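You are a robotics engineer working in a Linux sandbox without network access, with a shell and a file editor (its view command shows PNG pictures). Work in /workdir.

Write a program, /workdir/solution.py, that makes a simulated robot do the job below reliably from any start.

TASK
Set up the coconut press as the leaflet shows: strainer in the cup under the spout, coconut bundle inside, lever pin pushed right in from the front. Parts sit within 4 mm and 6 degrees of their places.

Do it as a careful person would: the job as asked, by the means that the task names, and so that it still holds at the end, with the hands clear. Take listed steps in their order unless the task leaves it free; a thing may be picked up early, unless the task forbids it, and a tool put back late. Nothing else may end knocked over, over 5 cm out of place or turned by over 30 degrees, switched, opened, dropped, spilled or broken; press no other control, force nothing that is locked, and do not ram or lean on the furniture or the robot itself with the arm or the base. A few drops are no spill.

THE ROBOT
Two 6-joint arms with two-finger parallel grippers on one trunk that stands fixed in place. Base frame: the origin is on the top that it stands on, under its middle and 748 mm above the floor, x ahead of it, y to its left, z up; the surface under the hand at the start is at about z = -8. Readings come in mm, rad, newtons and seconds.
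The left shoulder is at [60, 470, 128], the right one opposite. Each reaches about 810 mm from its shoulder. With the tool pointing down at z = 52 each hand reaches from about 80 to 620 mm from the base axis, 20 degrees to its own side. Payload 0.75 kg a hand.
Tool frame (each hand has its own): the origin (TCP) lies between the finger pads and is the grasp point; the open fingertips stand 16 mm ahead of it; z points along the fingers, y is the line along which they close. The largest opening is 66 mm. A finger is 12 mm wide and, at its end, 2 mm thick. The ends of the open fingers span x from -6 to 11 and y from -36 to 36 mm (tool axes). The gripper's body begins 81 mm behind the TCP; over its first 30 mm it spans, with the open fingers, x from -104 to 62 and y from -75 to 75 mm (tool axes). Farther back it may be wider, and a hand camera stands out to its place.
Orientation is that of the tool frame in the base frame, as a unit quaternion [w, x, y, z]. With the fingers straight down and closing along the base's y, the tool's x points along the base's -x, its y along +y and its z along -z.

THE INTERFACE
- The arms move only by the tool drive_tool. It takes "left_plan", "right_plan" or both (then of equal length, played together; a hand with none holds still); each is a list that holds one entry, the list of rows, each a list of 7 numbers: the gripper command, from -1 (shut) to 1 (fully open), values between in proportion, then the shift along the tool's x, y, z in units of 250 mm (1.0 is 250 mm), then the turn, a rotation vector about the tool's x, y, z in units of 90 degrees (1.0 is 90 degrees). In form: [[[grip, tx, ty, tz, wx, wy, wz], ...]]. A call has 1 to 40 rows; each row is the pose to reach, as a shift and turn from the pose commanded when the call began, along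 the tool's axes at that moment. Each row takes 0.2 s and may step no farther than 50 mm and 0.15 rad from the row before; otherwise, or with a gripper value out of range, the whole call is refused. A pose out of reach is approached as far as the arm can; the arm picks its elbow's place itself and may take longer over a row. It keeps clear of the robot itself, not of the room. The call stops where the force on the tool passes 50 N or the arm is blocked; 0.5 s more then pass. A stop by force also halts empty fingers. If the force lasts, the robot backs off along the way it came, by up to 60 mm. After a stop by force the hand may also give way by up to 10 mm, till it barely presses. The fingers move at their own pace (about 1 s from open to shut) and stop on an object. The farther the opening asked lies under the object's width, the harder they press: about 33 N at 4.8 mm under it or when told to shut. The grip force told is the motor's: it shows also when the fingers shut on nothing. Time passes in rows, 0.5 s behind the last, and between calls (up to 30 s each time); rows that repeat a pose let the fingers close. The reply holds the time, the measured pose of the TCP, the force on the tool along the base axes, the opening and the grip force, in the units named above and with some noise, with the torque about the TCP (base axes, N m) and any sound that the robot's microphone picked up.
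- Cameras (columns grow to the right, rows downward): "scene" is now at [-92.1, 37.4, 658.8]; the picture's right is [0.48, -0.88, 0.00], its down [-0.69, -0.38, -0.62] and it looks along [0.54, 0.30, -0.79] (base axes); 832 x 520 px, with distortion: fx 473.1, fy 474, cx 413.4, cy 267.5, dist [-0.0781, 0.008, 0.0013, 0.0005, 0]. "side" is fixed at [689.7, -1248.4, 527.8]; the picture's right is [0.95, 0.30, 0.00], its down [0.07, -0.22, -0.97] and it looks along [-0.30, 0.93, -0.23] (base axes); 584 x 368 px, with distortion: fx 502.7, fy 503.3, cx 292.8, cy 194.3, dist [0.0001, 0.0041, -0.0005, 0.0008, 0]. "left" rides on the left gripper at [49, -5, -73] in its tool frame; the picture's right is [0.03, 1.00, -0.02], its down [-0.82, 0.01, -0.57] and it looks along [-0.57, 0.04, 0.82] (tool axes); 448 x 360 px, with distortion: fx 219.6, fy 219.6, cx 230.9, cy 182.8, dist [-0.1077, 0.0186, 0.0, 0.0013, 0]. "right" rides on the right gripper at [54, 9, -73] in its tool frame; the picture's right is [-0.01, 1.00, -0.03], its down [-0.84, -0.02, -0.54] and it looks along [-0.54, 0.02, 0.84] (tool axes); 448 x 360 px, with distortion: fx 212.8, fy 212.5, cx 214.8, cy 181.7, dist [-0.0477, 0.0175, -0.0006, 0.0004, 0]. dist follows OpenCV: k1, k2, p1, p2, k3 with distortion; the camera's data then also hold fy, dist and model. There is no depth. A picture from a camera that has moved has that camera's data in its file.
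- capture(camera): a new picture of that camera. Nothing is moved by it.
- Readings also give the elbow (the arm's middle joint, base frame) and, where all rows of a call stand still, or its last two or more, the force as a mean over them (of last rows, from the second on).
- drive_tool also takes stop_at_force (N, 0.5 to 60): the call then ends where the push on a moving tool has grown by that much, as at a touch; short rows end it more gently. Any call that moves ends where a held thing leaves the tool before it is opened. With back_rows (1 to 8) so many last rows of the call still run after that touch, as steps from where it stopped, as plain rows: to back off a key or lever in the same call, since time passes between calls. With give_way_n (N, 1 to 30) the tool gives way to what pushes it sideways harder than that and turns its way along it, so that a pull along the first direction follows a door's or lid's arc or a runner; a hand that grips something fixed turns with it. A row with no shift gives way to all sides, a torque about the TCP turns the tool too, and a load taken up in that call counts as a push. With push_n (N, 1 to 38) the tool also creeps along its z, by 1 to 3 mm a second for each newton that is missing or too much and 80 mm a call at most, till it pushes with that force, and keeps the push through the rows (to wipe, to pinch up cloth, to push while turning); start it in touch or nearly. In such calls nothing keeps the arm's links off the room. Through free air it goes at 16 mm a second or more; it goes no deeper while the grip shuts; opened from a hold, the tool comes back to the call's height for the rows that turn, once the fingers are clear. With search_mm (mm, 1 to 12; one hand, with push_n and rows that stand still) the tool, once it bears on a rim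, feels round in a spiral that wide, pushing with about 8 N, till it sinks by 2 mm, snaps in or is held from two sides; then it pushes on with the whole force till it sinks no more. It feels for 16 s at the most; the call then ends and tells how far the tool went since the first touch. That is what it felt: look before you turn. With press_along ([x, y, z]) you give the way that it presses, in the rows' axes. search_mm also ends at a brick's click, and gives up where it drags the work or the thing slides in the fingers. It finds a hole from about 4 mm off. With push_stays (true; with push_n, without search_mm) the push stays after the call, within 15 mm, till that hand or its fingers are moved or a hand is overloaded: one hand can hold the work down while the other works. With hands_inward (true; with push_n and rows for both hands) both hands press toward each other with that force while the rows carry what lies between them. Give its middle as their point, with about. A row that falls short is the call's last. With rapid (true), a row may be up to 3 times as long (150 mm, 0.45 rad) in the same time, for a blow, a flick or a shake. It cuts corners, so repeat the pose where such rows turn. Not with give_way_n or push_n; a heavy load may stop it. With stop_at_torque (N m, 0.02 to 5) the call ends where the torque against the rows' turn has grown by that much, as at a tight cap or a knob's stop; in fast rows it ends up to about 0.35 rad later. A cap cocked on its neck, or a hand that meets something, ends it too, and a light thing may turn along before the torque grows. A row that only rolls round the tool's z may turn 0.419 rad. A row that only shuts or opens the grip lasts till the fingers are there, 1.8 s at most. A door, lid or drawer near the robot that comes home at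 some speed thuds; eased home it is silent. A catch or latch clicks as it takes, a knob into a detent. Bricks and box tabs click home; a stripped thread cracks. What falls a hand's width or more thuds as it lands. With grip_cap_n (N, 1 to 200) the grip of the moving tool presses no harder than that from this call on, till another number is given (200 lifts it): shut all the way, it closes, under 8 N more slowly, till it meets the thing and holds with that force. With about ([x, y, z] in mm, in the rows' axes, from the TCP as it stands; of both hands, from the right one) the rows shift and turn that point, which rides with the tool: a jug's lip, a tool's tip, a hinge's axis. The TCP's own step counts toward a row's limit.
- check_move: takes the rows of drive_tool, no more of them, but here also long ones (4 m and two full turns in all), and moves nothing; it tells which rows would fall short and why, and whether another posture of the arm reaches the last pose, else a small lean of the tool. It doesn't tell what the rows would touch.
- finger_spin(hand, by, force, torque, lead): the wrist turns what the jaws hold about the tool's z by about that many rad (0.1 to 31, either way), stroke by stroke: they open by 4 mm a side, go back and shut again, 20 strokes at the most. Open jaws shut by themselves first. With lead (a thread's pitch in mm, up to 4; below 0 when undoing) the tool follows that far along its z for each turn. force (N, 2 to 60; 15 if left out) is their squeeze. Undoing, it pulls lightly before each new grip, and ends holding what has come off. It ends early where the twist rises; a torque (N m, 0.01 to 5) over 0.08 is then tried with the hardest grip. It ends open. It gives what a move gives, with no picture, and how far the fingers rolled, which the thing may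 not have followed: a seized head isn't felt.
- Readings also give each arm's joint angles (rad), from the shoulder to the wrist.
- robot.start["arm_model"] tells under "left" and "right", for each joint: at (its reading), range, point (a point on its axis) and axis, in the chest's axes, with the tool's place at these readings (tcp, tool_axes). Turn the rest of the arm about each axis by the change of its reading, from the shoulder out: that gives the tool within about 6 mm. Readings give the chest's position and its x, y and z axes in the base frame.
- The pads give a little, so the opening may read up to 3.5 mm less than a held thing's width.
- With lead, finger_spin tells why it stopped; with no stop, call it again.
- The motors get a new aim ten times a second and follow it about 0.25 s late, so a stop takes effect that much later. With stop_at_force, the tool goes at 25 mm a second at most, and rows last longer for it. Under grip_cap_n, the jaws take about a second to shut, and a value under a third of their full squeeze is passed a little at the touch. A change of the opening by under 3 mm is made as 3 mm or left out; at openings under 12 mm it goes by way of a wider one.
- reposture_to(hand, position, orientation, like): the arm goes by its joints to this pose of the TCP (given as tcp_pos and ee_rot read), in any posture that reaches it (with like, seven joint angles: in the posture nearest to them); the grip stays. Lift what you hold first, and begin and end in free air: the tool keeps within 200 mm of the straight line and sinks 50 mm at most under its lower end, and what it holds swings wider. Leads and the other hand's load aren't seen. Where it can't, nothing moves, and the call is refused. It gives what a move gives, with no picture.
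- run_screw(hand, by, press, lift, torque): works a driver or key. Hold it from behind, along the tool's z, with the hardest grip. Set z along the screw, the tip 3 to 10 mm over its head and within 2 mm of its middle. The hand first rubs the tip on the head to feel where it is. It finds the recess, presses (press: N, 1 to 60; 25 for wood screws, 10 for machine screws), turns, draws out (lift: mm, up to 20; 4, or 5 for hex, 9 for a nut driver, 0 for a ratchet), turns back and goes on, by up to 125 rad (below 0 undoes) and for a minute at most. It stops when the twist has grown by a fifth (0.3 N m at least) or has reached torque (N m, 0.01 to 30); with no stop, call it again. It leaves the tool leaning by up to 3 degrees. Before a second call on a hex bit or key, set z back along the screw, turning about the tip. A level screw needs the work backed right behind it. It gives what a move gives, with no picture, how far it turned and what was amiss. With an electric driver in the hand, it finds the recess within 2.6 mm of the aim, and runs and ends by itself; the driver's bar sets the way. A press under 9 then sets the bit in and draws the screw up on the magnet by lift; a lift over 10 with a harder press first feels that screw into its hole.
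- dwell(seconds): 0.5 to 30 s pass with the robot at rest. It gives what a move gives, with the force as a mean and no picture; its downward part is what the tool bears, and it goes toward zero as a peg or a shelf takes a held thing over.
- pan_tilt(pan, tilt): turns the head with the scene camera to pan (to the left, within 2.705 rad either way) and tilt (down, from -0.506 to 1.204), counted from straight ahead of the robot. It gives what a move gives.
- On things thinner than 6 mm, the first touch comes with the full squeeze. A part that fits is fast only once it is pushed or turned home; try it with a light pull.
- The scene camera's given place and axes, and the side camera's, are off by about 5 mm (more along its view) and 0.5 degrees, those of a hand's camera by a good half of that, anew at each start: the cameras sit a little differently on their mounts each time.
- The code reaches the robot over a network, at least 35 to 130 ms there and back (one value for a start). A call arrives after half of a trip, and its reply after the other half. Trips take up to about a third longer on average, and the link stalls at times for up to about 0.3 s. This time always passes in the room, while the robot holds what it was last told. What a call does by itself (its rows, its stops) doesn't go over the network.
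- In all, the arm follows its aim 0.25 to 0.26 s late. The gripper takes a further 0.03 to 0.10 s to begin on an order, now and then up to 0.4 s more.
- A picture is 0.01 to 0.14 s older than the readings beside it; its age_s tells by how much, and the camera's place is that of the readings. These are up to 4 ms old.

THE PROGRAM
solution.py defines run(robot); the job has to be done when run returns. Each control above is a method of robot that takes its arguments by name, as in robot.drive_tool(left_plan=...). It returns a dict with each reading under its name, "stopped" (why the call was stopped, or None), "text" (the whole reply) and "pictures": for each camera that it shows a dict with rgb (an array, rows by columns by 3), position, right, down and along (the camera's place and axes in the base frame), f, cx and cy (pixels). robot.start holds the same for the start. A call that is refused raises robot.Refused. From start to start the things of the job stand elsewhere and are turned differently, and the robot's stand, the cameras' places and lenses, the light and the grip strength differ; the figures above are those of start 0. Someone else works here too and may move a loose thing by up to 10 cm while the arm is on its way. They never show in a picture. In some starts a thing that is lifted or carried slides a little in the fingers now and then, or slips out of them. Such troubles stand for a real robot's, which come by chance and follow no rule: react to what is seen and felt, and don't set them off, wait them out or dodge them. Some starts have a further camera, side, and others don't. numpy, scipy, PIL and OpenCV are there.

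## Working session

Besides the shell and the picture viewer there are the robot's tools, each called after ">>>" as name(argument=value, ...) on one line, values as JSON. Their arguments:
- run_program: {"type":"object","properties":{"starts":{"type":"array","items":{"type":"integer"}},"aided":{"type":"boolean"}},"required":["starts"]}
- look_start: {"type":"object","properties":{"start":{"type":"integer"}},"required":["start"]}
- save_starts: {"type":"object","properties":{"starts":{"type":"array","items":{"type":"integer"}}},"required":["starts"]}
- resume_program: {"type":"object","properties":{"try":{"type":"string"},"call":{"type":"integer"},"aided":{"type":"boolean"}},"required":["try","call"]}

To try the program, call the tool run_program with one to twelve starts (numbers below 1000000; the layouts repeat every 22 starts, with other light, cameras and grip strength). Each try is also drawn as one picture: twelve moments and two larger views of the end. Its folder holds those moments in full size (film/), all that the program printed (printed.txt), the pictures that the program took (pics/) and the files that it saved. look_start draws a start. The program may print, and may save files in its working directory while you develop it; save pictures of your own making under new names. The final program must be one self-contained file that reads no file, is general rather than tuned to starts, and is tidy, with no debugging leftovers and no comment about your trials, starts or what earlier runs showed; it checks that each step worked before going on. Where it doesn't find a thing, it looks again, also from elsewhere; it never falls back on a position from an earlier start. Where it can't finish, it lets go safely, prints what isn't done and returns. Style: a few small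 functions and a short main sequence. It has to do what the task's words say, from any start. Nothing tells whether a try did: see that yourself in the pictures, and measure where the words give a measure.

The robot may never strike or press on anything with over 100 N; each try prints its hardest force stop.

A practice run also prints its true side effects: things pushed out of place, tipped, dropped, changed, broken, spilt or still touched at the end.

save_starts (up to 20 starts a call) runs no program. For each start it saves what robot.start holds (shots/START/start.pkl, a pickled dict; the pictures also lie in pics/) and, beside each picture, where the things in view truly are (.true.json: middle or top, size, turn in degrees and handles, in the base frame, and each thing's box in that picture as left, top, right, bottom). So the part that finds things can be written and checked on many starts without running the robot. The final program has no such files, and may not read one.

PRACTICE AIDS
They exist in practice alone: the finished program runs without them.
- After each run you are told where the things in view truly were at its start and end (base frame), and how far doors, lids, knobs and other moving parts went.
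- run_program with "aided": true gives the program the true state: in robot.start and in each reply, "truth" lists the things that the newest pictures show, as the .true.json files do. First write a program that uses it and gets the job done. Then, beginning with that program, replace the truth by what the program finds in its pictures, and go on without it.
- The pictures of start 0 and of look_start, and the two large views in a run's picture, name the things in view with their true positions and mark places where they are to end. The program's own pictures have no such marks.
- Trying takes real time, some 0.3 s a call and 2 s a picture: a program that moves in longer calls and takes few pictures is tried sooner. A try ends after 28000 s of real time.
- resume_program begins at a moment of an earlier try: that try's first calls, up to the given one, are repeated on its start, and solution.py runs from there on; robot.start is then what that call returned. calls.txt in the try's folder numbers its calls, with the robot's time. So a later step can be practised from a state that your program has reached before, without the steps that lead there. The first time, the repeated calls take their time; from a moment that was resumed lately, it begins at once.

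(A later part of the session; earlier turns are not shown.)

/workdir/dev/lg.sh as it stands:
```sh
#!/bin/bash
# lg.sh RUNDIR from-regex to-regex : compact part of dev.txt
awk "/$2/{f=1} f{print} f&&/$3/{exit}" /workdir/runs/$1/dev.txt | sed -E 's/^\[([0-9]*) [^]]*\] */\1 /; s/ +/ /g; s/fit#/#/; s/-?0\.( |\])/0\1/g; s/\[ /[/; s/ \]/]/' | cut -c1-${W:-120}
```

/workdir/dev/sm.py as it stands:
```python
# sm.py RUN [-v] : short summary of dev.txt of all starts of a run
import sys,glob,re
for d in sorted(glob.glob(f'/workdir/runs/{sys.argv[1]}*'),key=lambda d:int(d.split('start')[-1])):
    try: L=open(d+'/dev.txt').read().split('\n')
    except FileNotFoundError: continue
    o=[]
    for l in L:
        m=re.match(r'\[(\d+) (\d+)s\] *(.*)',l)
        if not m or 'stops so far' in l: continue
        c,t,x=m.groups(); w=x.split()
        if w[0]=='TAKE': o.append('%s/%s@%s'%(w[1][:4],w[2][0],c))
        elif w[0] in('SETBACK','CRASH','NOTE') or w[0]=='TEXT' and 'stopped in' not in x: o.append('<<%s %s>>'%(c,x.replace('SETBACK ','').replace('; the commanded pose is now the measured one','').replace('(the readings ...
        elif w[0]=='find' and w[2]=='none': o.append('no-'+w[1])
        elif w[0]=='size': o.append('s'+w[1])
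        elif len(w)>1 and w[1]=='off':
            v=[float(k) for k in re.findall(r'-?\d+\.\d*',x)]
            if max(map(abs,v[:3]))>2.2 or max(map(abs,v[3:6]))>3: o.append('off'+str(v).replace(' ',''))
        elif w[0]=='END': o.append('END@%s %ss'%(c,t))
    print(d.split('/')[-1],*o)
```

>>> run_program(starts=[136,137,138,139,141,142,143], aided=true)

```text
start 136: the program ran to its end; ended at 727 s after 543 calls; force stops 0; side effects: none; picture: runs/031_start136/film.png
truly, at the start (base frame, mm): milk cup middle [168.0, 338.0, 22.0], turned -88.0 degrees; milk strainer middle [324.0, 493.0, 10.0], turned -126.0 degrees; spouted pan middle [334.0, 382.0, 9.0], turned -105.0 degrees; drain disc middle [451.0, 93.0, 4.0], turned 77.0 degrees; pierced sleeve middle [437.0, 217.0, 35.0], turned -128.0 degrees; coconut bundle middle [290.0, -64.0, 18.0], turned -78.0 degrees; plunger middle [470.0, 400.0, 25.0], turned 71.0 degrees; press lever middle [245.0, 149.0, 12.0], turned -95.0 degrees; pivot pin middle [368.0, -99.0, 7.0], turned -92.0 degrees; powder drawer middle [249.0, -379.0, 22.0], turned -77.0 degrees; clamp plate middle [423.0, -562.0, 14.0], turned -111.0 degrees; plate rest middle [423.0, -562.0, 4.0], turned -111.0 degrees; copper hopper middle [468.0, -325.0, 25.0], turned -110.0 degrees; spacer middle [171.0, -297.0, 13.0], turned -138.0 degrees; spacer middle [274.0, -239.0, 13.0], turned -133.0 degrees; picture leaflet middle [601.0, -552.0, 128.0], turned -91.0 degrees
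truly, at the end (base frame, mm): milk cup middle [333.0, 230.0, 44.0], turned -90.0 degrees; milk strainer middle [333.0, 230.0, 67.0], turned 129.0 degrees; spouted pan middle [332.0, 153.0, 100.0], turned -92.0 degrees; drain disc middle [331.0, 132.0, 99.0], turned 88.0 degrees; pierced sleeve middle [331.0, 133.0, 130.0], turned 161.0 degrees; coconut bundle middle [333.0, 131.0, 125.0], turned 99.0 degrees; plunger middle [330.0, 133.0, 172.0], turned 24.0 degrees; press lever middle [331.0, 156.0, 213.0], turned -91.0 degrees; pivot pin middle [322.0, 35.0, 213.0], turned -90.0 degrees; powder drawer middle [249.0, -379.0, 22.0], turned -77.0 degrees; woven tray middle [192.0, 736.0, 11.0], turned -91.0 degrees; clamp plate middle [423.0, -562.0, 14.0], turned -111.0 degrees; plate rest middle [423.0, -562.0, 4.0], turned -111.0 degrees; drip plate middle [426.0, 685.0, 6.0], turned -55.0 degrees; coffee cup middle [393.0, 818.0, 34.0], turned -80.0 degrees; spacer middle [171.0, -297.0, 13.0], turned -138.0 degrees

start 137: the program ran to its end; ended at 864 s after 613 calls; force stops 0; side effects: mill spacer1 tipped; mill spacer0 was pushed out of place; mill spacer1 was pushed out of place; picture: runs/031_start137/film.png
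truly, at the start (base frame, mm): milk cup middle [188.0, 388.0, 23.0], turned -97.0 degrees; milk strainer middle [224.0, 518.0, 11.0], turned -55.0 degrees; spouted pan middle [23.0, 205.0, 10.0], turned 113.0 degrees; drain disc middle [468.0, 192.0, 5.0], turned 56.0 degrees; pierced sleeve middle [472.0, -77.0, 37.0], turned 133.0 degrees; coconut bundle middle [236.0, 4.0, 19.0], turned -39.0 degrees; plunger middle [336.0, 498.0, 27.0], turned 75.0 degrees; press lever middle [226.0, 211.0, 13.0], turned -87.0 degrees; pivot pin middle [478.0, 15.0, 9.0], turned -63.0 degrees; powder drawer middle [318.0, -283.0, 21.0], turned -118.0 degrees; washing-up liquid middle [529.0, 589.0, 100.0], turned 18.0 degrees; copper hopper middle [482.0, -298.0, 26.0], turned -72.0 degrees; clamp plate middle [538.0, -482.0, 15.0], turned -74.0 degrees; plate rest middle [538.0, -482.0, 5.0], turned -74.0 degrees; spacer middle [239.0, -201.0, 13.0], turned -85.0 degrees; spacer middle [206.0, -174.0, 13.0], turned -109.0 degrees
truly, at the end (base frame, mm): milk cup middle [328.0, 296.0, 45.0], turned 1.0 degrees; milk strainer middle [328.0, 296.0, 69.0], turned -122.0 degrees; spouted pan middle [337.0, 219.0, 103.0], turned -83.0 degrees; drain disc middle [340.0, 198.0, 102.0], turned 65.0 degrees; pierced sleeve middle [341.0, 197.0, 133.0], turned -119.0 degrees; coconut bundle middle [339.0, 199.0, 128.0], turned -73.0 degrees; plunger middle [340.0, 198.0, 175.0], turned 37.0 degrees; press lever middle [337.0, 221.0, 217.0], turned -83.0 degrees; pivot pin middle [344.0, 99.0, 217.0], turned -82.0 degrees; drip plate middle [368.0, 747.0, 7.0], turned -93.0 degrees; woven tray middle [116.0, 791.0, 11.0], turned -74.0 degrees; washing-up liquid middle [529.0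, 589.0, 100.0], turned 18.0 degrees; powder drawer middle [321.0, -284.0, 21.0], turned -121.0 degrees; coffee cup middle [284.0, 877.0, 31.0], turned -52.0 degrees; clamp plate middle [538.0, -482.0, 15.0], turned -74.0 degrees; plate rest middle [538.0, -482.0, 5.0], turned -74.0 degrees

start 138: the program ran to its end; ended at 850 s after 554 calls; force stops 0; side effects: none; picture: runs/031_start138/film.png
truly, at the start (base frame, mm): milk cup middle [165.0, 252.0, 22.0], turned -112.0 degrees; milk strainer middle [261.0, 474.0, 11.0], turned -78.0 degrees; spouted pan middle [396.0, 400.0, 10.0], turned -129.0 degrees; drain disc middle [230.0, 353.0, 6.0], turned 70.0 degrees; pierced sleeve middle [600.0, 476.0, 35.0], turned -6.0 degrees; coconut bundle middle [312.0, -119.0, 19.0], turned -125.0 degrees; plunger middle [456.0, 67.0, 26.0], turned -162.0 degrees; press lever middle [239.0, 144.0, 13.0], turned -93.0 degrees; pivot pin middle [409.0, -53.0, 9.0], turned -71.0 degrees; powder drawer middle [243.0, -362.0, 22.0], turned -46.0 degrees; clamp plate middle [443.0, -486.0, 16.0], turned -87.0 degrees; plate rest middle [443.0, -486.0, 6.0], turned -87.0 degrees; copper hopper middle [450.0, -302.0, 28.0], turned -76.0 degrees; wing nut middle [297.0, -255.0, 11.0], turned -96.0 degrees; picture leaflet middle [595.0, -569.0, 133.0], turned -95.0 degrees; spacer middle [195.0, -254.0, 15.0], turned -62.0 degrees
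truly, at the end (base frame, mm): milk cup middle [381.0, 224.0, 43.0], turned 153.0 degrees; milk strainer middle [380.0, 223.0, 65.0], turned -127.0 degrees; spouted pan middle [376.0, 153.0, 96.0], turned -96.0 degrees; drain disc middle [374.0, 133.0, 95.0], turned 24.0 degrees; pierced sleeve middle [375.0, 133.0, 124.0], turned -24.0 degrees; coconut bundle middle [373.0, 134.0, 119.0], turned -128.0 degrees; plunger middle [375.0, 132.0, 163.0], turned -63.0 degrees; press lever middle [370.0, 155.0, 202.0], turned -93.0 degrees; pivot pin middle [358.0, 42.0, 202.0], turned -95.0 degrees; powder drawer middle [243.0, -362.0, 22.0], turned -46.0 degrees; woven tray middle [293.0, 791.0, 12.0], turned -77.0 degrees; clamp plate middle [443.0, -486.0, 16.0], turned -87.0 degrees; plate rest middle [443.0, -486.0, 6.0], turned -87.0 degrees; drip plate middle [475.0, 655.0, 7.0], turned -91.0 degrees; copper hopper middle [450.0, -302.0, 28.0], turned -76.0 degrees; wing nut middle [297.0, -255.0, 11.0], turned -96.0 degrees
Setback: the left arm was stopped: stopped in row 19 (left hand): the held thing left the tool; the commanded pose is now the measured one
Setback: the lever is not in the fingers

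start 139: the program ran to its end; ended at 1252 s after 837 calls; force stops 0; side effects: none; picture: runs/031_start139/film.png
truly, at the start (base frame, mm): milk cup middle [252.0, 308.0, 14.0], turned -103.0 degrees; milk strainer middle [170.0, 367.0, 2.0], turned -140.0 degrees; spouted pan middle [376.0, 394.0, 1.0], turned -96.0 degrees; drain disc middle [382.0, 275.0, -4.0], turned -44.0 degrees; pierced sleeve middle [515.0, 457.0, 27.0], turned -30.0 degrees; coconut bundle middle [172.0, -86.0, 10.0], turned -98.0 degrees; plunger middle [346.0, -113.0, 17.0], turned 101.0 degrees; press lever middle [275.0, 115.0, 4.0], turned -93.0 degrees; pivot pin middle [455.0, -145.0, 0.0], turned -72.0 degrees; powder drawer middle [253.0, -409.0, 14.0], turned -112.0 degrees; copper hopper middle [432.0, -425.0, 20.0], turned -55.0 degrees; clamp plate middle [416.0, -566.0, 7.0], turned -96.0 degrees; plate rest middle [416.0, -566.0, -3.0], turned -96.0 degrees; wing nut middle [283.0, -304.0, 1.0], turned -136.0 degrees; wing nut middle [359.0, -281.0, 1.0], turned -89.0 degrees; picture leaflet middle [570.0, -614.0, 120.0], turned -96.0 degrees
truly, at the end (base frame, mm): milk cup middle [374.0, 188.0, 35.0], turned 161.0 degrees; milk strainer middle [375.0, 188.0, 58.0], turned -176.0 degrees; spouted pan middle [367.0, 113.0, 89.0], turned -97.0 degrees; drain disc middle [365.0, 93.0, 88.0], turned 27.0 degrees; pierced sleeve middle [365.0, 93.0, 119.0], turned -32.0 degrees; coconut bundle middle [364.0, 94.0, 113.0], turned 3.0 degrees; plunger middle [366.0, 92.0, 159.0], turned -83.0 degrees; press lever middle [367.0, 115.0, 199.0], turned -96.0 degrees; pivot pin middle [346.0, 0.0, 199.0], turned -96.0 degrees; woven tray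 middle [288.0, 719.0, 3.0], turned -99.0 degrees; powder drawer middle [253.0, -409.0, 14.0], turned -112.0 degrees; copper hopper middle [432.0, -425.0, 20.0], turned -55.0 degrees; clamp plate middle [416.0, -566.0, 7.0], turned -96.0 degrees; plate rest middle [416.0, -566.0, -3.0], turned -96.0 degrees; wing nut middle [283.0, -304.0, 1.0], turned -136.0 degrees; drip plate middle [478.0, 655.0, -2.0], turned -81.0 degrees
Setback: the disc is not where it should be
Setback: the disc is held up short of its place
Setback: the lever is not where it should be

start 141: the program ran to its end; ended at 714 s after 502 calls; force stops 0; side effects: none; picture: runs/031_start141/film.png
truly, at the start (base frame, mm): milk cup middle [243.0, 381.0, 21.0], turned -67.0 degrees; milk strainer middle [314.0, 520.0, 9.0], turned -98.0 degrees; spouted pan middle [434.0, 506.0, 8.0], turned -156.0 degrees; drain disc middle [208.0, 553.0, 3.0], turned -159.0 degrees; pierced sleeve middle [503.0, -103.0, 34.0], turned 85.0 degrees; coconut bundle middle [264.0, -61.0, 17.0], turned 29.0 degrees; plunger middle [347.0, 384.0, 24.0], turned -16.0 degrees; press lever middle [200.0, 210.0, 11.0], turned -77.0 degrees; pivot pin middle [393.0, -111.0, 7.0], turned -103.0 degrees; powder drawer middle [300.0, -333.0, 20.0], turned -108.0 degrees; washing-up liquid middle [169.0, -268.0, 98.0], turned 47.0 degrees; clamp plate middle [446.0, -489.0, 14.0], turned -94.0 degrees; plate rest middle [446.0, -489.0, 3.0], turned -94.0 degrees; copper hopper middle [450.0, -326.0, 24.0], turned -77.0 degrees; picture leaflet middle [602.0, -529.0, 124.0], turned -94.0 degrees; spacer middle [247.0, -229.0, 12.0], turned -59.0 degrees
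truly, at the end (base frame, mm): milk cup middle [368.0, 264.0, 43.0], turned -160.0 degrees; milk strainer middle [369.0, 264.0, 66.0], turned -147.0 degrees; spouted pan middle [363.0, 187.0, 99.0], turned -92.0 degrees; drain disc middle [362.0, 166.0, 98.0], turned -179.0 degrees; pierced sleeve middle [362.0, 167.0, 129.0], turned 155.0 degrees; coconut bundle middle [362.0, 170.0, 124.0], turned 58.0 degrees; plunger middle [361.0, 166.0, 171.0], turned -65.0 degrees; press lever middle [363.0, 190.0, 212.0], turned -94.0 degrees; pivot pin middle [349.0, 70.0, 212.0], turned -93.0 degrees; woven tray middle [250.0, 776.0, 10.0], turned -94.0 degrees; washing-up liquid middle [169.0, -268.0, 98.0], turned 47.0 degrees; powder drawer middle [300.0, -333.0, 20.0], turned -108.0 degrees; clamp plate middle [446.0, -489.0, 14.0], turned -94.0 degrees; plate rest middle [446.0, -489.0, 3.0], turned -94.0 degrees; copper hopper middle [450.0, -326.0, 24.0], turned -77.0 degrees; drip plate middle [475.0, 720.0, 5.0], turned -49.0 degrees

start 142: the program ran to its end; ended at 744 s after 495 calls; force stops 0; side effects: none; picture: runs/031_start142/film.png
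truly, at the start (base frame, mm): milk cup middle [226.0, 358.0, 18.0], turned -28.0 degrees; milk strainer middle [252.0, 507.0, 5.0], turned 135.0 degrees; spouted pan middle [336.0, 443.0, 4.0], turned -102.0 degrees; drain disc middle [435.0, 86.0, -1.0], turned 29.0 degrees; pierced sleeve middle [473.0, -100.0, 32.0], turned 39.0 degrees; coconut bundle middle [289.0, -15.0, 13.0], turned 81.0 degrees; plunger middle [450.0, 515.0, 21.0], turned -65.0 degrees; press lever middle [183.0, 173.0, 7.0], turned -88.0 degrees; pivot pin middle [374.0, -105.0, 2.0], turned -77.0 degrees; clamp plate middle [416.0, -485.0, 8.0], turned -94.0 degrees; powder drawer middle [236.0, -338.0, 17.0], turned -114.0 degrees; plate rest middle [416.0, -485.0, -2.0], turned -94.0 degrees; copper hopper middle [376.0, -312.0, 19.0], turned -52.0 degrees; picture leaflet middle [572.0, -526.0, 131.0], turned -94.0 degrees; wing nut middle [358.0, -231.0, 2.0], turned -120.0 degrees; wing nut middle [293.0, -217.0, 2.0], turned -40.0 degrees
truly, at the end (base frame, mm): milk cup middle [340.0, 275.0, 41.0], turned -119.0 degrees; milk strainer middle [340.0, 275.0, 66.0], turned 86.0 degrees; spouted pan middle [338.0, 192.0, 101.0], turned -99.0 degrees; drain disc middle [334.0, 171.0, 100.0], turned 147.0 degrees; pierced sleeve middle [332.0, 172.0, 134.0], turned 74.0 degrees; coconut bundle middle [335.0, 172.0, 128.0], turned 150.0 degrees; plunger middle [331.0, 172.0, 178.0], turned -114.0 degrees; press lever middle [335.0, 195.0, 222.0], turned -93.0 degrees; pivot pin middle [319.0, 67.0, 223.0], turned -92.0 degrees; clamp plate middle [416.0, -485.0, 8.0], turned -94.0 degrees; powder drawer middle [236.0, -338.0, 17.0], turned -114.0 degrees; plate rest middle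 [416.0, -485.0, -2.0], turned -94.0 degrees; woven tray middle [215.0, 817.0, 5.0], turned -104.0 degrees; drip plate middle [410.0, 709.0, 1.0], turned -58.0 degrees; copper hopper middle [376.0, -312.0, 19.0], turned -52.0 degrees; picture leaflet middle [572.0, -526.0, 131.0], turned -94.0 degrees

start 143: the program ran to its end; ended at 630 s after 446 calls; force stops 0; side effects: none; picture: runs/031_start143/film.png
truly, at the start (base frame, mm): milk cup middle [197.0, 365.0, 14.0], turned -82.0 degrees; milk strainer middle [278.0, 504.0, 3.0], turned -96.0 degrees; spouted pan middle [312.0, 387.0, 2.0], turned -97.0 degrees; drain disc middle [376.0, 252.0, -2.0], turned -180.0 degrees; pierced sleeve middle [314.0, -123.0, 27.0], turned -32.0 degrees; coconut bundle middle [255.0, -40.0, 11.0], turned -108.0 degrees; plunger middle [516.0, 497.0, 18.0], turned -64.0 degrees; press lever middle [144.0, 71.0, 5.0], turned -86.0 degrees; pivot pin middle [395.0, 7.0, 1.0], turned -58.0 degrees; powder drawer middle [261.0, -363.0, 16.0], turned -53.0 degrees; picture leaflet middle [564.0, 218.0, 130.0], turned -85.0 degrees; clamp plate middle [484.0, -530.0, 8.0], turned -99.0 degrees; copper hopper middle [482.0, -336.0, 22.0], turned -106.0 degrees; plate rest middle [484.0, -530.0, -2.0], turned -99.0 degrees; spacer middle [247.0, -257.0, 7.0], turned -55.0 degrees; washing-up liquid middle [494.0, -219.0, 93.0], turned -60.0 degrees
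truly, at the end (base frame, mm): milk cup middle [291.0, 246.0, 35.0], turned -167.0 degrees; milk strainer middle [291.0, 247.0, 57.0], turned -136.0 degrees; spouted pan middle [298.0, 174.0, 88.0], turned -85.0 degrees; drain disc middle [300.0, 154.0, 87.0], turned 125.0 degrees; pierced sleeve middle [299.0, 154.0, 116.0], turned -25.0 degrees; coconut bundle middle [299.0, 157.0, 111.0], turned -178.0 degrees; plunger middle [299.0, 154.0, 155.0], turned -170.0 degrees; press lever middle [297.0, 176.0, 194.0], turned -85.0 degrees; pivot pin middle [300.0, 62.0, 194.0], turned -85.0 degrees; drip plate middle [267.0, 729.0, 0.0], turned -95.0 degrees; powder drawer middle [261.0, -363.0, 16.0], turned -53.0 degrees; coffee cup middle [289.0, 836.0, 26.0], turned -58.0 degrees; woven tray middle [71.0, 757.0, 5.0], turned -82.0 degrees; clamp plate middle [484.0, -530.0, 8.0], turned -99.0 degrees; plate rest middle [484.0, -530.0, -2.0], turned -99.0 degrees; spacer middle [247.0, -257.0, 7.0], turned -55.0 degrees
Setback: the fingers don't get round the plunger
```

```bash
cd /workdir; python dev/sm.py 031 | cut -c1-900; grep -h TRUE runs/031*/dev.txt | cut -c1-330; grep TAKE runs/031_start137/dev.txt
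```

```text
031_start136 s0.989 cup/l@35 stra/l@75 pan/l@110 disc/l@155 slee/l@192 bund/l@232 plun/l@320 leve/l@362 leve/l@401 pin/r@460 <<501 NOTE peck pin>> END@541 95s <<543 NOTE OK worst 2.6 bundle>>
031_start137 s1.001 cup/l@35 stra/l@74 pan/l@110 disc/l@148 slee/r@180 slee/l@221 bund/l@262 plun/l@324 leve/l@368 leve/l@421 <<458 NOTE peck lever>> <<477 NOTE peck lever>> <<497 NOTE peck lever>> pin/r@534 <<571 NOTE peck pin>> END@611 97s <<613 NOTE OK worst 1.6 sleeve>>
031_start138 s0.924 cup/l@35 stra/l@71 pan/l@105 disc/l@142 slee/l@178 bund/l@219 off[-3.0,-2.0,0.2,-0.0,0.0,-0.0] plun/r@292 plun/l@344 leve/l@389 <<407 TEXT heard: thud>> <<408 left arm was stopped: stopped in row 19 (left hand): held thing left tool>> <<414 lever is not in fingers>> leve/l@431 off[0.0,-3.1,-0.3,-0.0,0.0,-0.3] pin/r@491 END@552 125s <<554 NOTE BAD lever worst 5.8 lever>>
031_start139 s0.956 cup/l@35 stra/l@76 stra/l@109 pan/l@158 disc/l@196 <<199 disc is not where it should be>> disc/l@214 <<259 NOTE peck disc>> <<278 NOTE peck disc>> <<291 NOTE peck disc>> <<309 NOTE peck disc>> <<322 NOTE peck disc>> <<340 NOTE peck disc>> <<351 NOTE peck disc>> <<364 NOTE peck disc>> <<379 NOTE peck disc>> <<395 NOTE peck disc>> <<423 disc is held up short of its place>> no-pan disc/l@439 slee/l@480 bund/l@518 plun/r@565 plun/l@612 leve/l@661 <<701 lever is not where it should be>> leve/l@720 pin/r@770 END@835 172s <<837 NOTE OK worst 2.4 plunger>>
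031_start141 s0.986 cup/l@35 stra/l@70 pan/l@103 disc/l@137 slee/r@170 slee/l@221 <<250 NOTE peck sleeve>> bund/l@272 off[-3.4,1.2,-0.5,-0.0,-0.0,0.0] plun/l@335 leve/l@379 pin/r@431 END@500 91s <<502 NOTE OK worst 2.8 bundle>>
031_start142 s1.054 cup/l@35 stra/l@69 pan/l@103 disc/l@142 slee/r@181 slee/l@227 bund/l@277 plun/l@335 leve/l@380 pin/r@433 END@493 101s <<495 NOTE OK worst 3.1 plunger>>
031_start143 s0.924 cup/l@35 stra/l@68 pan/l@104 disc/l@141 slee/l@176 bund/l@208 off[-2.4,-1.1,-0.3,0.0,-0.0,-0.0] plun/l@255 <<287 fingers don't get round plunger>> plun/l@303 leve/l@339 pin/r@387 END@444 88s <<446 NOTE OK worst 2.2 bundle>>
[543 95s] TRUE cup(-0.1,-0.3,0.3) stra(-0.1,-0.3,-0.4) pan(0.7,0.2,0.1 y-1) disc(1.0,-0.4,0.1) slee(0.0,-0.4,-0.0) bund(2.0,1.7,0.4) plun(0.1,-1.4,0.9) leve(-1.1,-0.8,-0.3 y0) pin(-0.7,0.4,-0.3 y1)
[613 97s] TRUE cup(-0.2,0.1,-0.4) stra(-0.2,0.1,-0.4) pan(0.1,-0.5,0.6 y-0) disc(0.3,-0.1,0.6) slee(1.4,0.8,0.1) bund(-0.8,-1.0,0.6) plun(0.3,-0.1,0.4) leve(-0.7,-0.2,-0.4 y-0) pin(-1.3,-0.4,-0.4 y1)
[554 125s] TRUE cup(0.3,-0.5,0.1) stra(1.4,-1.4,-0.2) pan(-0.2,0.4,0.3 y-1) disc(0.5,0.1,0.2) slee(0.4,1.1,-0.0) bund(-0.5,-1.0,0.1) plun(1.4,1.1,0.4) leve(-0.6,-5.8,-0.3 y2 t180) pin(-0.5,-0.9,-0.3 y-0)
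[837 172s] TRUE cup(-0.5,0.3,0.3) stra(-0.6,1.2,0.3) pan(0.7,0.6,-0.3 y-1) disc(0.7,0.6,-0.3) slee(0.7,0.6,0.5) bund(-0.2,-0.5,-0.3) plun(1.6,1.7,0.5) leve(-0.1,0.4,-0.5 y-0) pin(-1.0,-1.5,-0.5 y-0)
[502 91s] TRUE cup(-0.0,-0.2,0.3) stra(-0.1,0.8,-0.4) pan(0.9,-0.4,0.1 y2) disc(1.2,-0.1,0.1) slee(0.2,-0.2,-0.0) bund(-2.8,-0.4,0.4) plun(1.3,-1.1,0.9) leve(-0.9,-0.6,-0.3 y-0) pin(-1.1,0.7,-0.3 y1)
[495 101s] TRUE cup(-0.0,-0.4,-0.2) stra(-0.0,-0.4,-0.5) pan(1.3,2.7,-0.4 y-5) disc(0.4,-0.0,-0.3) slee(-0.5,-2.1,0.4) bund(-0.7,0.9,0.2) plun(-0.4,-3.1,0.4) leve(-0.2,-0.5,-0.8 y1) pin(-0.8,-0.2,0.2 y2)
[446 88s] TRUE cup(-0.5,-0.4,0.1) stra(-1.5,-0.3,-0.2) pan(0.2,0.4,0.3 y0) disc(0.8,0.7,0.2) slee(0.8,-0.3,-0.0) bund(-2.2,-0.0,0.1) plun(0.8,-0.3,0.4) leve(-0.8,-0.4,-0.3 y0) pin(-0.4,0.3,-0.3 y0)
[35 40s] TAKE cup left effort 4.0 seat tilt 24 [-31.  -8. 141.  -1.  71.  -1.]
[74 44s] TAKE strainer left effort 6.5 seat tilt 12 [ 17. -11. 145.   0.  58.   1.]
[110 49s] TAKE pan left effort 3.8 seat tilt 0 [-103.    1.  130.    0.   48.   98.]
[148 56s] TAKE disc left effort 3.9 seat tilt 0 [-34.  34.  79.  -0.  67.  11.]
[180 61s] TAKE sleeve right effort 5.7 [160. -40.] tilt 0 [42. 42. 55.  0. 83. 73.]
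[221 64s] TAKE sleeve left effort 1.2 seat tilt 0 [-82.  35.  67.  -0.  78.   8.]
[262 70s] TAKE bundle left effort 3.9 seat tilt 0 [-69.  34.  76.   0.  70. -69.]
[324 76s] TAKE plunger left effort 1.6 seat tilt 0 [  6.  -4. 131.  -0.  53.   6.]
[368 81s] TAKE lever left effort 12.9 [220.   0.] tilt 18 [-65.  -1. 134.  16.  31.  10.]
[421 84s] TAKE lever left effort 2.9 seat tilt 12 [-73.  47.  57.  -3.  65.  15.]
[534 90s] TAKE pin right effort 3.3 seat tilt 25 [ 53.  45.  63. -13.  49.  31.]
```

View /workdir/runs/031_start137/film.png

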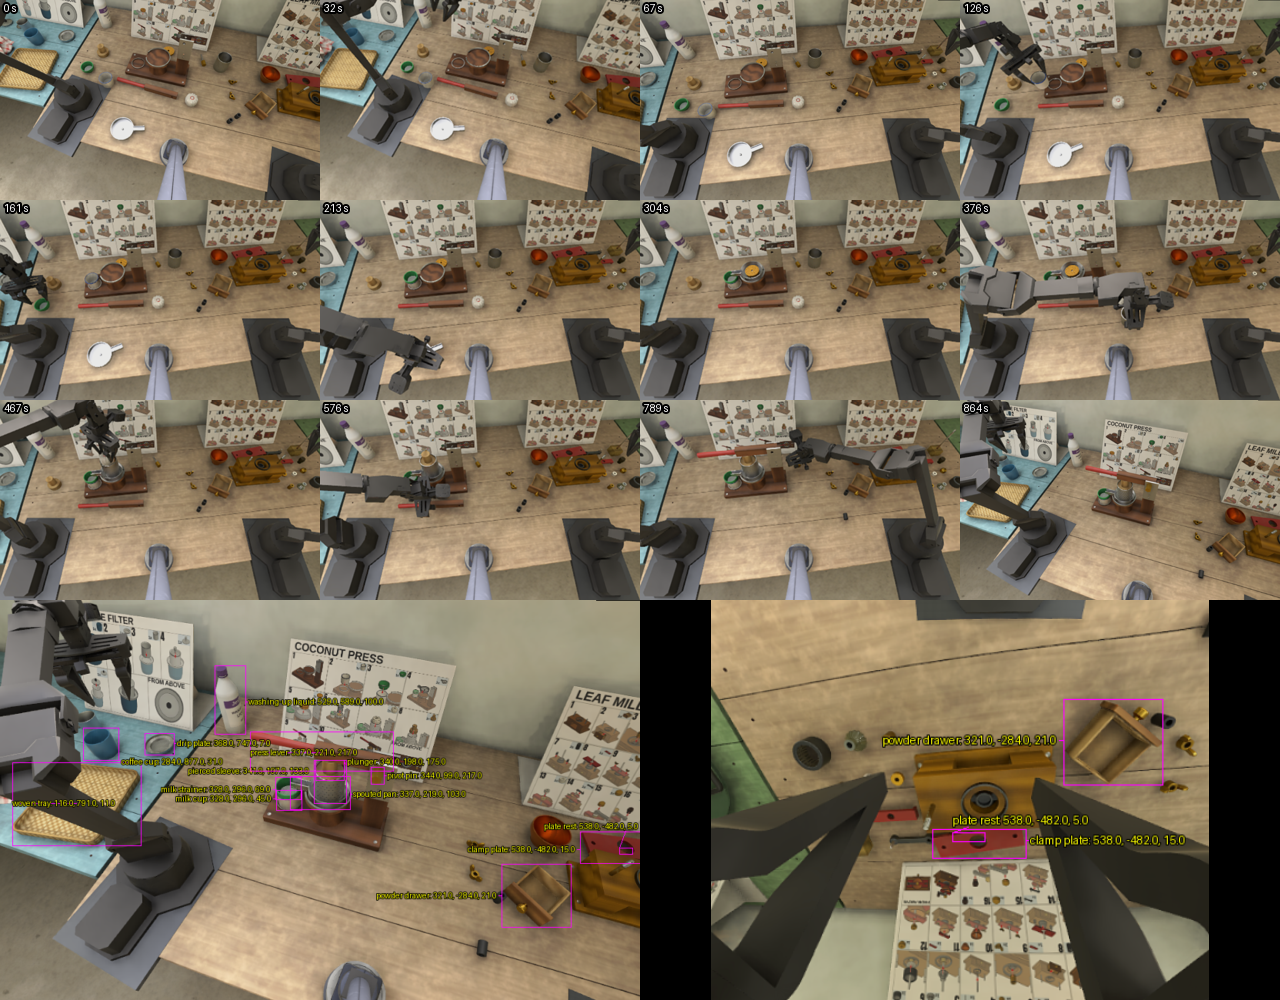

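```bash
cd /workdir; dev/lg.sh 031_start138 '^.431.*TAKE' END
```

```text
431 TAKE lever left effort 12.9 seat tilt 12 [-71. 23. 100 4. 68. 18.]
434 #113 whole 0.53 [2.4 -0.6 1. 0 0 0.5]
434 #114 whole 0.57 [0 0 0.2 0 0 0]
437 #115 lever 0.65 [-2.7 2.3 0.4 0 0 1.1]
445 settle 6 [0.2 0.3 -0.1]
446 #116 lever 0.63 [-0.3 -0.2 0.6 0 0 -0.6]
450 creep -0.1 -1,19,-14 -1,-0,1 -3,6,-14 -5,-4,-2 F [0 -2. 4.]
451 shut 25.5 26.1
453 #117 lever 0.77 [1. -0.4 -0.7 0 -0.7 -0.3]
456 #118 lever 0.69 [0.9 -0.1 -2.6 0 -3.5 0.2]
460 settle 4 [0.3 0.7 -1.5]
461 #119 lever 0.74 [2.5 0 -0.5 0 1. 0.1]
465 settle 4 [0 -0.4 -0.5]
468 creep 0.2 2,-10,2 -3,6,-1 -0,-1,-5 F [-1. 5. 0]
469 #120 lever 0.75 [0 0.1 -0.1 0 0 0.1]
474 creep -0.1 -1,5,-0 -1,2,1 -8,-7,-1 1,-4,-4 1,-5,-1 F [0 3. 0]
475 #121 lever 0.72 [-0.2 0 -0.1 0 -0.6 0]
480 creep 7.4 -5,3,-1 16,26,-2 15,31,-5 15,29,-5 15,33,-3 F [-8. 16. -4.]
484 settle 4 [-0.1 0.4 2.1]
488 creep 0.6 17,7,-4 -16,1,7 5,3,4 F [0 6. 0]
491 #122 whole 0.48 [-1. 0 -0.5 0 0 -0.4]
491 #123 lever 0.56 [0 -3.1 -0.3 0 0 -0.3]
491 lever off [0 -3.1 -0.3 0 0 -0.3]
491 TAKE pin right effort 4.8 seat tilt 29 [51. 26. 99. -4. 26. 38.]
497 #124 pin 0.51 [-0.1 3.2 -0.2 0 0 -0.7]
503 settle 4 [0.7 0.4 0]
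504 #125 pin 0.53 [0.3 -0.3 0.2 0 0 -0.2]
508 creep -0.1 -1,3,-9 -8,-4,-18 -10,-0,-13 -10,3,-4 F [-4. -6. 2.]
509 shut 17.0 26.4
511 #126 pin 0.47 [1. -1.2 -0.3 30.3 1.1 0.9]
513 #127 pin 0.54 [-0.2 0.1 0.1 -0.3 0.2 -0.9]
513 #128 whole 0.40 [-0.2 0 -3. 0 0 -0.2]
513 #129 whole 0.49 [-0.6 1.4 0.2 0 0 0]
515 settle 2 [0.6 0.3 -0.4]
516 #130 pin 0.48 [0.4 0 -0.3 0.1 -0.1 0.9]
516 #131 whole 0.41 [-0.2 0.5 -1.1 0 0 0]
516 #132 whole 0.49 [-0.4 0.8 0.7 0 0 0]
519 settle 3 [0.6 -0.1 0.5]
523 creep -0.0 2,5,7 -6,5,-13 1,-2,3 1,5,3 F [-3. -8. -3.]
524 #133 pin 0.53 [-0.3 0 0.3 1.1 -0.2 0.1]
535 creep -0.0 -13,1,9 -4,2,5 3,2,15 -12,9,3 -11,5,11 -21,12,-0 1,3,10 -18,11,2 6,6,-1 -17,4,-2 -0,-3,3 F [-1. 0 0]
536 #134 pin 0.64 [-0.2 0 0.2 -1. -0.5 -0.7]
541 creep 4.4 -13,2,11 -30,3,11 -30,3,11 -29,10,6 -28,9,7 F [-2. 5. 4.]
547 creep 0.7 26,-22,-23 10,-13,-27 1,-8,9 8,3,-3 7,-10,-10 F [1. 3. -2.]
550 #135 whole 0.40 [0.8 0.3 0.7 0 0 -0.1]
550 #136 pin 0.68 [-0.3 -0.6 -1.2 -0.1 -1.5 1.6]
550 pin off [-0.8 1.4 -0.5 -0.2 -1.9 -0.2]
552 END
```

```bash
cd /workdir; dev/lg.sh 031_start139 '^.214.*TAKE' '^.291.*NOTE'; echo; dev/lg.sh 031_start143 '^.255.*TAKE' 'SETBACK' | cut -c1-250;  W=300 dev/lg.sh 031_start143 '^.255.*TAKE' 'SETBACK' | grep creep
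```

```text
214 TAKE disc left effort 3.5 seat tilt 0 [-34. 7. 126. 0 47. 71.]
217 #49 disc 0.76 [0.6 -0.6 1.4 0 0 0]
221 settle 2 [-0.1 0.2 0.1]
222 #50 disc 0.75 [-0.2 -0.2 -0.3 0 0 0]
227 creep -0.2 -7,-4,8 -2,-0,-5 3,-4,10 -4,-3,2 -5,-2,-2 F [1. -1. 4.]
228 shut 54.8 17.4
230 #51 disc 0.69 [1.1 -0.7 0.6 0.5 -0.2 0]
232 #52 disc 0.71 [-0.1 0 0.3 0.3 0.6 -0.2]
232 #53 whole 0.57 [0.1 -0.5 0.2 0 0 -0.2]
232 #54 whole 0.36 [0 0 0 0 0 0]
234 settle 2 [0.3 0.2 0.8]
235 #55 disc 0.76 [0 0 -0.1 -0.1 -0.5 -0.2]
235 #56 whole 0.58 [0.4 -0.1 -0.1 0 0 -0.1]
235 #57 whole 0.25 [-1.7 -0.6 -0.2 0 0 0]
243 settle 8 [-0.1 0.2 4.1]
258 creep -1.0 2,-1,30 -13,-5,1 -8,-10,26 -5,-14,39 -1,-19,31 -1,-20,34 -2,-18,38 -2,-18,26 -1,-19,37 6,-19,25 3,-9,11 3
259 #58 disc 0.77 [0.1 -0.1 8.4 1.6 -5.9 -0.1]
259 NOTE peck disc
265 creep 2.7 17,47,-52 26,26,-31 12,37,-67 13,7,-20 -7,13,-55 -8,9,-27 F [3. -5. -3.]
266 #59 disc 0.78 [0.1 0 0 0.2 -1. 0.1]
266 #60 whole 0.51 [-1.2 2.1 0.4 0 0 -0.1]
266 #61 whole 0.69 [-0.1 0.2 0 0 0 0]
272 settle 6 [-0.1 0.3 -0.7]
277 creep 6.0 -8,6,8 -4,1,29 0,-4,39 1,-5,43 4,-3,40 F [-6. 8. 11.]
278 #62 disc 0.74 [0 0 0 -0.1 -0.1 -0.1]
278 NOTE peck disc
280 creep 0.4 9,-8,-33 -3,7,-4 F [9. -11. 0]
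281 #63 disc 0.76 [0 0 0.1 -0.1 0.1 0]
281 #64 whole 0.46 [0.7 0.3 0.4 0 0 0.5]
281 #65 whole 0.32 [0.7 0.5 0.1 0 0 0]
285 settle 4 [0 -0.3 0.3]
290 creep 4.7 -11,7,-10 -7,2,33 -1,-5,39 -1,-4,44 3,-9,31 F [-6. 7. 14.]
291 #66 disc 0.74 [0 0 0 0.1 0 0]
291 NOTE peck disc

255 TAKE plunger left effort 4.9 seat tilt 24 [14. 30 87. -25. 71. -66.]
259 #80 plunger 0.70 [0.2 -0.4 -0.5 0 0 0]
269 settle 8 [0.4 4. 7.1]
270 #81 plunger 0.64 [-0.4 -0.4 -0.5 0 0 0]
274 creep 33.9 11,34,56 3,29,48 3,30,52 3,30,52 F [-14. -1. 19.]
285 creep -0.8 -26,-65,-61 -5,-64,-40 4,-27,-22 -3,-26,-40 2,-12,-25 2,-11,-11 -13,-1,-8 10,-41,4 -11,-0,-15 -6,-0,9 F [
287 SETBACK the fingers don't get round the plunger
274 creep 33.9 11,34,56 3,29,48 3,30,52 3,30,52 F [-14. -1. 19.]
285 creep -0.8 -26,-65,-61 -5,-64,-40 4,-27,-22 -3,-26,-40 2,-12,-25 2,-11,-11 -13,-1,-8 10,-41,4 -11,-0,-15 -6,-0,9 F [-6. -1. -2.]
```

```bash
cd /workdir; dev/lg.sh 031_start142 '^.103.*TAKE' '^.380.*TAKE' | grep -E "TAKE|off|pan|TB|creep.*F" | cut -c1-130
```

```text
103 TAKE pan left effort 3.3 seat tilt 0 [-5. 6. 126. 0 48. 52.]
106 #27 pan 0.71 [-0.4 0.7 -0.1 0 0 0]
109 #28 pan 0.68 [-0.1 0.5 0.7 0 0 0]
113 creep -0.3 6,-3,-5 10,-3,-4 -1,-3,3 -2,-3,-8 F [2. -1. 4.]
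116 #29 pan 0.65 [0.8 0.6 -1. 0.1 0.4 -0.2]
118 #30 pan 0.70 [-0.1 0.1 0.3 0.3 0.1 0]
121 #33 pan 0.71 [0 0 0.1 0.1 -0.1 0]
134 creep 1.4 -3,-0,6 7,4,11 10,2,18 10,2,20 8,3,17 6,-1,19 7,-1,14 F [-5. 6. 11.]
135 #36 pan 0.69 [0 0 0.1 -0.4 0.5 0]
139 creep -0.0 4,5,-19 5,-11,-3 -1,0,2 F [1. -1. -5.]
142 #38 pan 0.72 [-0.4 -0.5 -0.8 -0.2 -0.2 -0.1]
142 #39 pan 0.54 [0 0.2 0 0 0 0]
142 pan off [-0.2 0.4 0 0 0 -0.1]
142 TAKE disc left effort 20.2 seat tilt 12 [-43. 51. 51. -8. 87. 138.]
156 creep 0.0 -3,12,4 -11,-7,12 -1,-6,8 0,0,-10 6,3,-1 F [4. -4. -2.]
173 creep 1.5 1,-0,9 5,-5,10 1,-2,10 -6,-4,10 7,-8,15 7,-8,15 7,-8,15 F [4. -5. 5.]
178 creep 0.4 7,1,-7 7,13,-6 -9,-3,-5 F [1. -1. -4.]
181 #51 pan 0.58 [1. 0.3 0.2 0 0 -0.2]
181 disc off [0.4 0 0 0 0 0]
181 TAKE sleeve right effort 5.6 [200 -60] tilt 0 [39. 40 61. 0 79. 39.]
198 creep -0.9 11,4,10 1,-4,21 6,0,46 -2,-7,7 9,2,14 3,-2,8 -2,-7,-9 F [-7. -6. 0]
218 creep 2.3 -6,4,18 -6,4,29 -4,7,23 -2,12,23 -2,12,23 F [1. 1. 14.]
224 creep -0.5 2,-3,-31 2,-4,-20 -1,-11,-13 -10,-0,5 F [0 0 -6.]
227 TAKE sleeve left effort 1.4 seat tilt 0 [-79. 41. 58. 0 81. 11.]
245 creep -3.1 6,7,-14 5,3,19 6,-2,18 4,7,9 -11,14,-31 F [-1. 7. 0]
269 creep 0.9 -0,-2,13 -1,5,9 -0,4,-10 5,-4,2 10,6,13 13,3,13 12,3,9 12,3,9 F [0 0 7.]
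274 creep -1.0 3,10,0 8,9,-21 -6,1,12 F [1. 0 -4.]
277 sleeve off [-0.1 2.1 0 0 0 0]
277 TAKE bundle left effort 7.2 seat tilt 12 [-70 41. 66. 13. 72. 91.]
281 TB [289.0, -15.0, 13.0] tilt 0 sleeve [336.0, 170.0, 134.0] mine [288.5 -18. 12.1] [337.2 167.7 130.1]
286 TB [289.0, -15.0, 13.0] tilt 0 sleeve [336.0, 170.0, 134.0] mine [288.8 -17.9 12.1] [337.2 167.7 130.1]
291 creep 0.2 -5,-2,-4 6,9,-4 1,2,2 -6,-6,2 -11,-6,-1 F [1. 0 -1.]
294 TB [289.0, -14.0, 56.0] tilt 0 sleeve [336.0, 170.0, 134.0] mine [288.4 -17.2 49.4] [337.2 167.7 130.1]
297 TB [334.0, 173.0, 222.0] tilt 1 sleeve [336.0, 170.0, 134.0] mine [336.7 168.7 214.7] [337.2 167.7 130.1]
299 TB [337.0, 172.0, 208.0] tilt 0 sleeve [336.0, 170.0, 134.0] mine [339.3 167.8 201.9] [338.1 167.8 129.6]
307 creep -1.7 -2,-1,1 6,-3,-3 -1,7,-9 1,-7,2 -1,-3,-13 -2,-2,-17 F [5. -6. 2.]
308 TB [336.0, 171.0, 176.0] tilt 0 sleeve [336.0, 170.0, 134.0] mine [338.1 166.8 170.3] [338.3 167. 130.9]
312 creep -0.1 5,6,6 9,5,2 -5,3,2 F [-6. 8. -4.]
315 TB [336.0, 171.0, 128.0] tilt 0 sleeve [336.0, 170.0, 134.0] mine [337.6 167.9 124.1] [338.4 167.4 130.4]
315 bundle off [-0.4 -0.9 -0.5 0 0 0]
326 creep 0.2 4,-7,7 5,2,5 -5,-4,-8 -3,-6,18 6,-4,2 F [-1. 1. 1.]
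332 creep 0.5 -1,1,-6 3,-3,1 -3,3,-5 F [1. -1. -4.]
335 TB [335.0, 172.0, 128.0] tilt 0 sleeve [332.0, 172.0, 134.0] mine [336.2 170 125.2] [333.7 169.8 131.]
335 TAKE plunger left effort 1.5 seat tilt 0 [6. 16. 106. 0 59. 6.]
350 creep -0.6 -9,1,-8 -3,2,1 -2,2,-0 -2,2,-6 F [2. 1. 3.]
368 creep -0.3 4,2,22 1,6,9 4,2,4 2,5,-2 -1,8,-11 3,3,-8 9,-4,4 9,-4,15 1,6,-3 F [3. -4. 4.]
377 creep 0.4 1,11,-42 -11,-12,-0 9,2,3 2,-3,-19 -0,0,-13 -0,0,-13 -6,0,-4 F [0 0 -5.]
380 plunger off [0.2 0.1 0 0 0 -0.1]
380 TAKE lever left effort 2.5 seat tilt 0 [-70 12. 117. 0 51. 18.]
```

```bash
cd /workdir; dev/lg.sh 031_start142 '^.315.*off' '^.335.*TAKE'; cat dev/vf.py; sed -n '320,335p' runs/031_start142/calls.txt | cut -c1-200; for d in runs/02[67]_* runs/031_*; do echo -n "$(basename $d) "; awk '/bundle off/{f=1;printf "%s ",$0} f&&/shut/{printf "SLID "} /TAKE plunger/{f=0} /TRUE/{for(i=1;i<=NF;i++) if($i~/^(pan|slee|bund|plun)/) printf "%s%s ",$i,($i~/^pan/?$(i+1):"")}' $d/dev.txt | sed -E 's/\[[0-9]+ [0-9]+s\] bundle off//; s/ +/ /g'; echo; done
```

```text
315 bundle off [-0.4 -0.9 -0.5 0 0 0]
318 #87 sleeve 0.58 [-1.1 -0.3 0 0 0 0]
320 settle 0 [-0.2 -0.8 -2.]
321 #88 sleeve 0.53 [-0.3 0.2 0.2 0 0 0]
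326 creep 0.2 4,-7,7 5,2,5 -5,-4,-8 -3,-6,18 6,-4,2 F [-1. 1. 1.]
327 shut 2.4 26.7
328 settle 1 [0.2 0.3 0.2]
332 creep 0.5 -1,1,-6 3,-3,1 -3,3,-5 F [1. -1. -4.]
335 #89 whole 0.58 [-0.6 -0.2 0.4 0 0 -0.2]
335 #90 sleeve 0.59 [-0.5 -0.2 0 0 0 0]
335 #91 bundle 0.48 [-0.8 2.2 0 0 0 0]
335 TB [335.0, 172.0, 128.0] tilt 0 sleeve [332.0, 172.0, 134.0] mine [336.2 170 125.2] [333.7 169.8 131.]
335 TAKE plunger left effort 1.5 seat tilt 0 [6. 16. 106. 0 59. 6.]
# vf.py RUN n1 n2 ... : show fits (append r for raw, b for before, f for full picture)
from load import *
F=fits(sys.argv[1]); T=[]; size=int(os.environ.get('S',380))
for a in sys.argv[2:]:
    f=F[int(a.rstrip('rbf'))]
    for v in f['views']:
        im=overlay(v,[f['before' if 'b' in a else 'after']],others=f['others'],size=size,draw='r' not in a,**(dict(centre=carry(v.pose,[0,0,100]),w=v.rgb.shape[1]) if 'f' in a else {}))
        cv2.putText(im,'%s %s %.2f'%(a,f['names'][-1],f['sup']),(3,14),0,.5,(0,255,255),1); T.append(im)
sheet(T,n=min(len(T),int(os.environ.get('N',3))))
320 518.0 s drive_tool
321 518.1 s capture
322 519.3 s drive_tool
323 520.3 s drive_tool
324 521.5 s drive_tool
325 522.6 s drive_tool
326 523.6 s drive_tool
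327 526.2 s drive_tool
328 527.4 s drive_tool
329 529.1 s drive_tool
330 530.3 s drive_tool
331 531.5 s drive_tool
332 532.5 s drive_tool
333 533.5 s drive_tool
334 535.5 s drive_tool
335 535.7 s capture
026_start123  [-1. -3.1 0. -0. -0. -0. ] pan(-0.7,-1.3,-0.1y2) slee(0.9,0.4,0.0) bund(0.3,-2.7,0.6) plun(1.1,-0.6,0.7) 
026_start124  [-2.6 -2.3 0. 0. -0. 0. ] SLID SLID pan(-0.4,0.6,0.3y-0) slee(1.4,-0.0,0.3) bund(-0.7,-0.8,0.4) plun(1.4,-0.0,1.0) 
026_start125  [-2.9 2.6 0. -0. -0. 0. ] SLID pan(0.7,0.6,0.3y-0) slee(-0.4,-0.5,0.6) bund(-2.3,2.6,0.1) plun(-0.4,-0.5,0.6) 
026_start126  [-1.4 -1.6 -0. 0. 0. 0. ] SLID pan(-0.5,0.1,0.7y1) slee(0.9,-0.2,0.2) bund(-1.1,-0.3,0.3) plun(-0.1,0.7,1.3) 
026_start127  [-3.2 0.9 -0. 0. 0. -0. ] SLID pan(0.1,0.3,-0.0y-0) slee(0.6,-0.0,0.0) bund(-2.4,0.3,0.4) plun(1.6,-0.1,1.1) 
026_start128  [-3.2 0.1 0. -0. -0. 0. ] SLID pan(-0.7,1.0,0.4y-1) slee(1.4,-0.9,0.3) bund(-0.7,1.0,0.5) plun(2.4,0.2,0.5) 
026_start140  [ 1.6 -3.3 -0. -0. -0. -0. ] SLID pan(0.7,-0.8,0.5y-0) slee(0.9,0.1,0.6) bund(2.8,-2.0,-0.2) plun(0.8,-0.9,1.1) 
027_start129  [-1.4 -1.3 -0.6 -0. 0. 0. ] pan(-0.4,0.1,0.2y0) slee(1.3,0.8,0.0) bund(0.2,-0.1,0.1) plun(1.3,0.8,0.5) 
027_start130 pan(-243.2,14.4,-92.1y-177) slee(24.0,-203.5,-96.2) bund(220.5,-22.9,-108.6) plun(-352.6,177.8,-148.6) 
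027_start131 pan(1.0,0.1,0.3y-0) slee(159.2,-146.5,-92.8 bund(75.4,-219.1,-99.7) plun(-36.4,98.6,-136.1) 
027_start132  [-2. -2.1 -0.6 0. -0. -0. ] SLID pan(0.1,-0.3,0.3y-1) slee(-0.2,-0.3,-0.0) bund(-0.4,-2.3,0.1) plun(-0.2,-0.3,1.4) 
027_start133 pan(-250.4,47.1,-88.8y-14) slee(-162.1,80.6,-93.2) bund(193.2,15.8,-104.9) plun(45.4,109.3,-142.5) 
027_start134 pan(0.4,-0.1,0.6y1) slee(-54.5,103.9,-96.7 bund(190.3,-196.0,-104.4) plun(6.3,154.9,-141.8) 
027_start135  [-2.6 -3.3 -0.1 0. -0. -0. ] SLID pan(1.0,0.2,0.2y1) slee(0.1,-0.5,0.2) bund(-0.5,-3.6,-0.0) plun(1.2,-1.4,0.5) 
031_start136  [ 0.7 1.3 -0.4 0. -0. 0. ] SLID SLID pan(0.7,0.2,0.1y-1) slee(0.0,-0.4,-0.0) bund(2.0,1.7,0.4) plun(0.1,-1.4,0.9) 
031_start137  [-1.8 -1. -0.4 0. 0. -0. ] SLID pan(0.1,-0.5,0.6y-0) slee(1.4,0.8,0.1) bund(-0.8,-1.0,0.6) plun(0.3,-0.1,0.4) 
031_start138  [-3. -2. 0.2 -0. 0. -0. ] SLID pan(-0.2,0.4,0.3y-1) slee(0.4,1.1,-0.0) bund(-0.5,-1.0,0.1) plun(1.4,1.1,0.4) 
031_start139  [-1.3 -1.7 0.1 0. -0. -0. ] pan(0.7,0.6,-0.3y-1) slee(0.7,0.6,0.5) bund(-0.2,-0.5,-0.3) plun(1.6,1.7,0.5) 
031_start141  [-3.4 1.2 -0.5 -0. -0. 0. ] SLID pan(0.9,-0.4,0.1y2) slee(0.2,-0.2,-0.0) bund(-2.8,-0.4,0.4) plun(1.3,-1.1,0.9) 
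031_start142  [-0.4 -0.9 -0.5 -0. 0. 0. ] SLID pan(1.3,2.7,-0.4y-5) slee(-0.5,-2.1,0.4) bund(-0.7,0.9,0.2) plun(-0.4,-3.1,0.4) 
031_start143  [-2.4 -1.1 -0.3 0. -0. -0. ] pan(0.2,0.4,0.3y0) slee(0.8,-0.3,-0.0) bund(-2.2,-0.0,0.1) plun(0.8,-0.3,0.4) 
```

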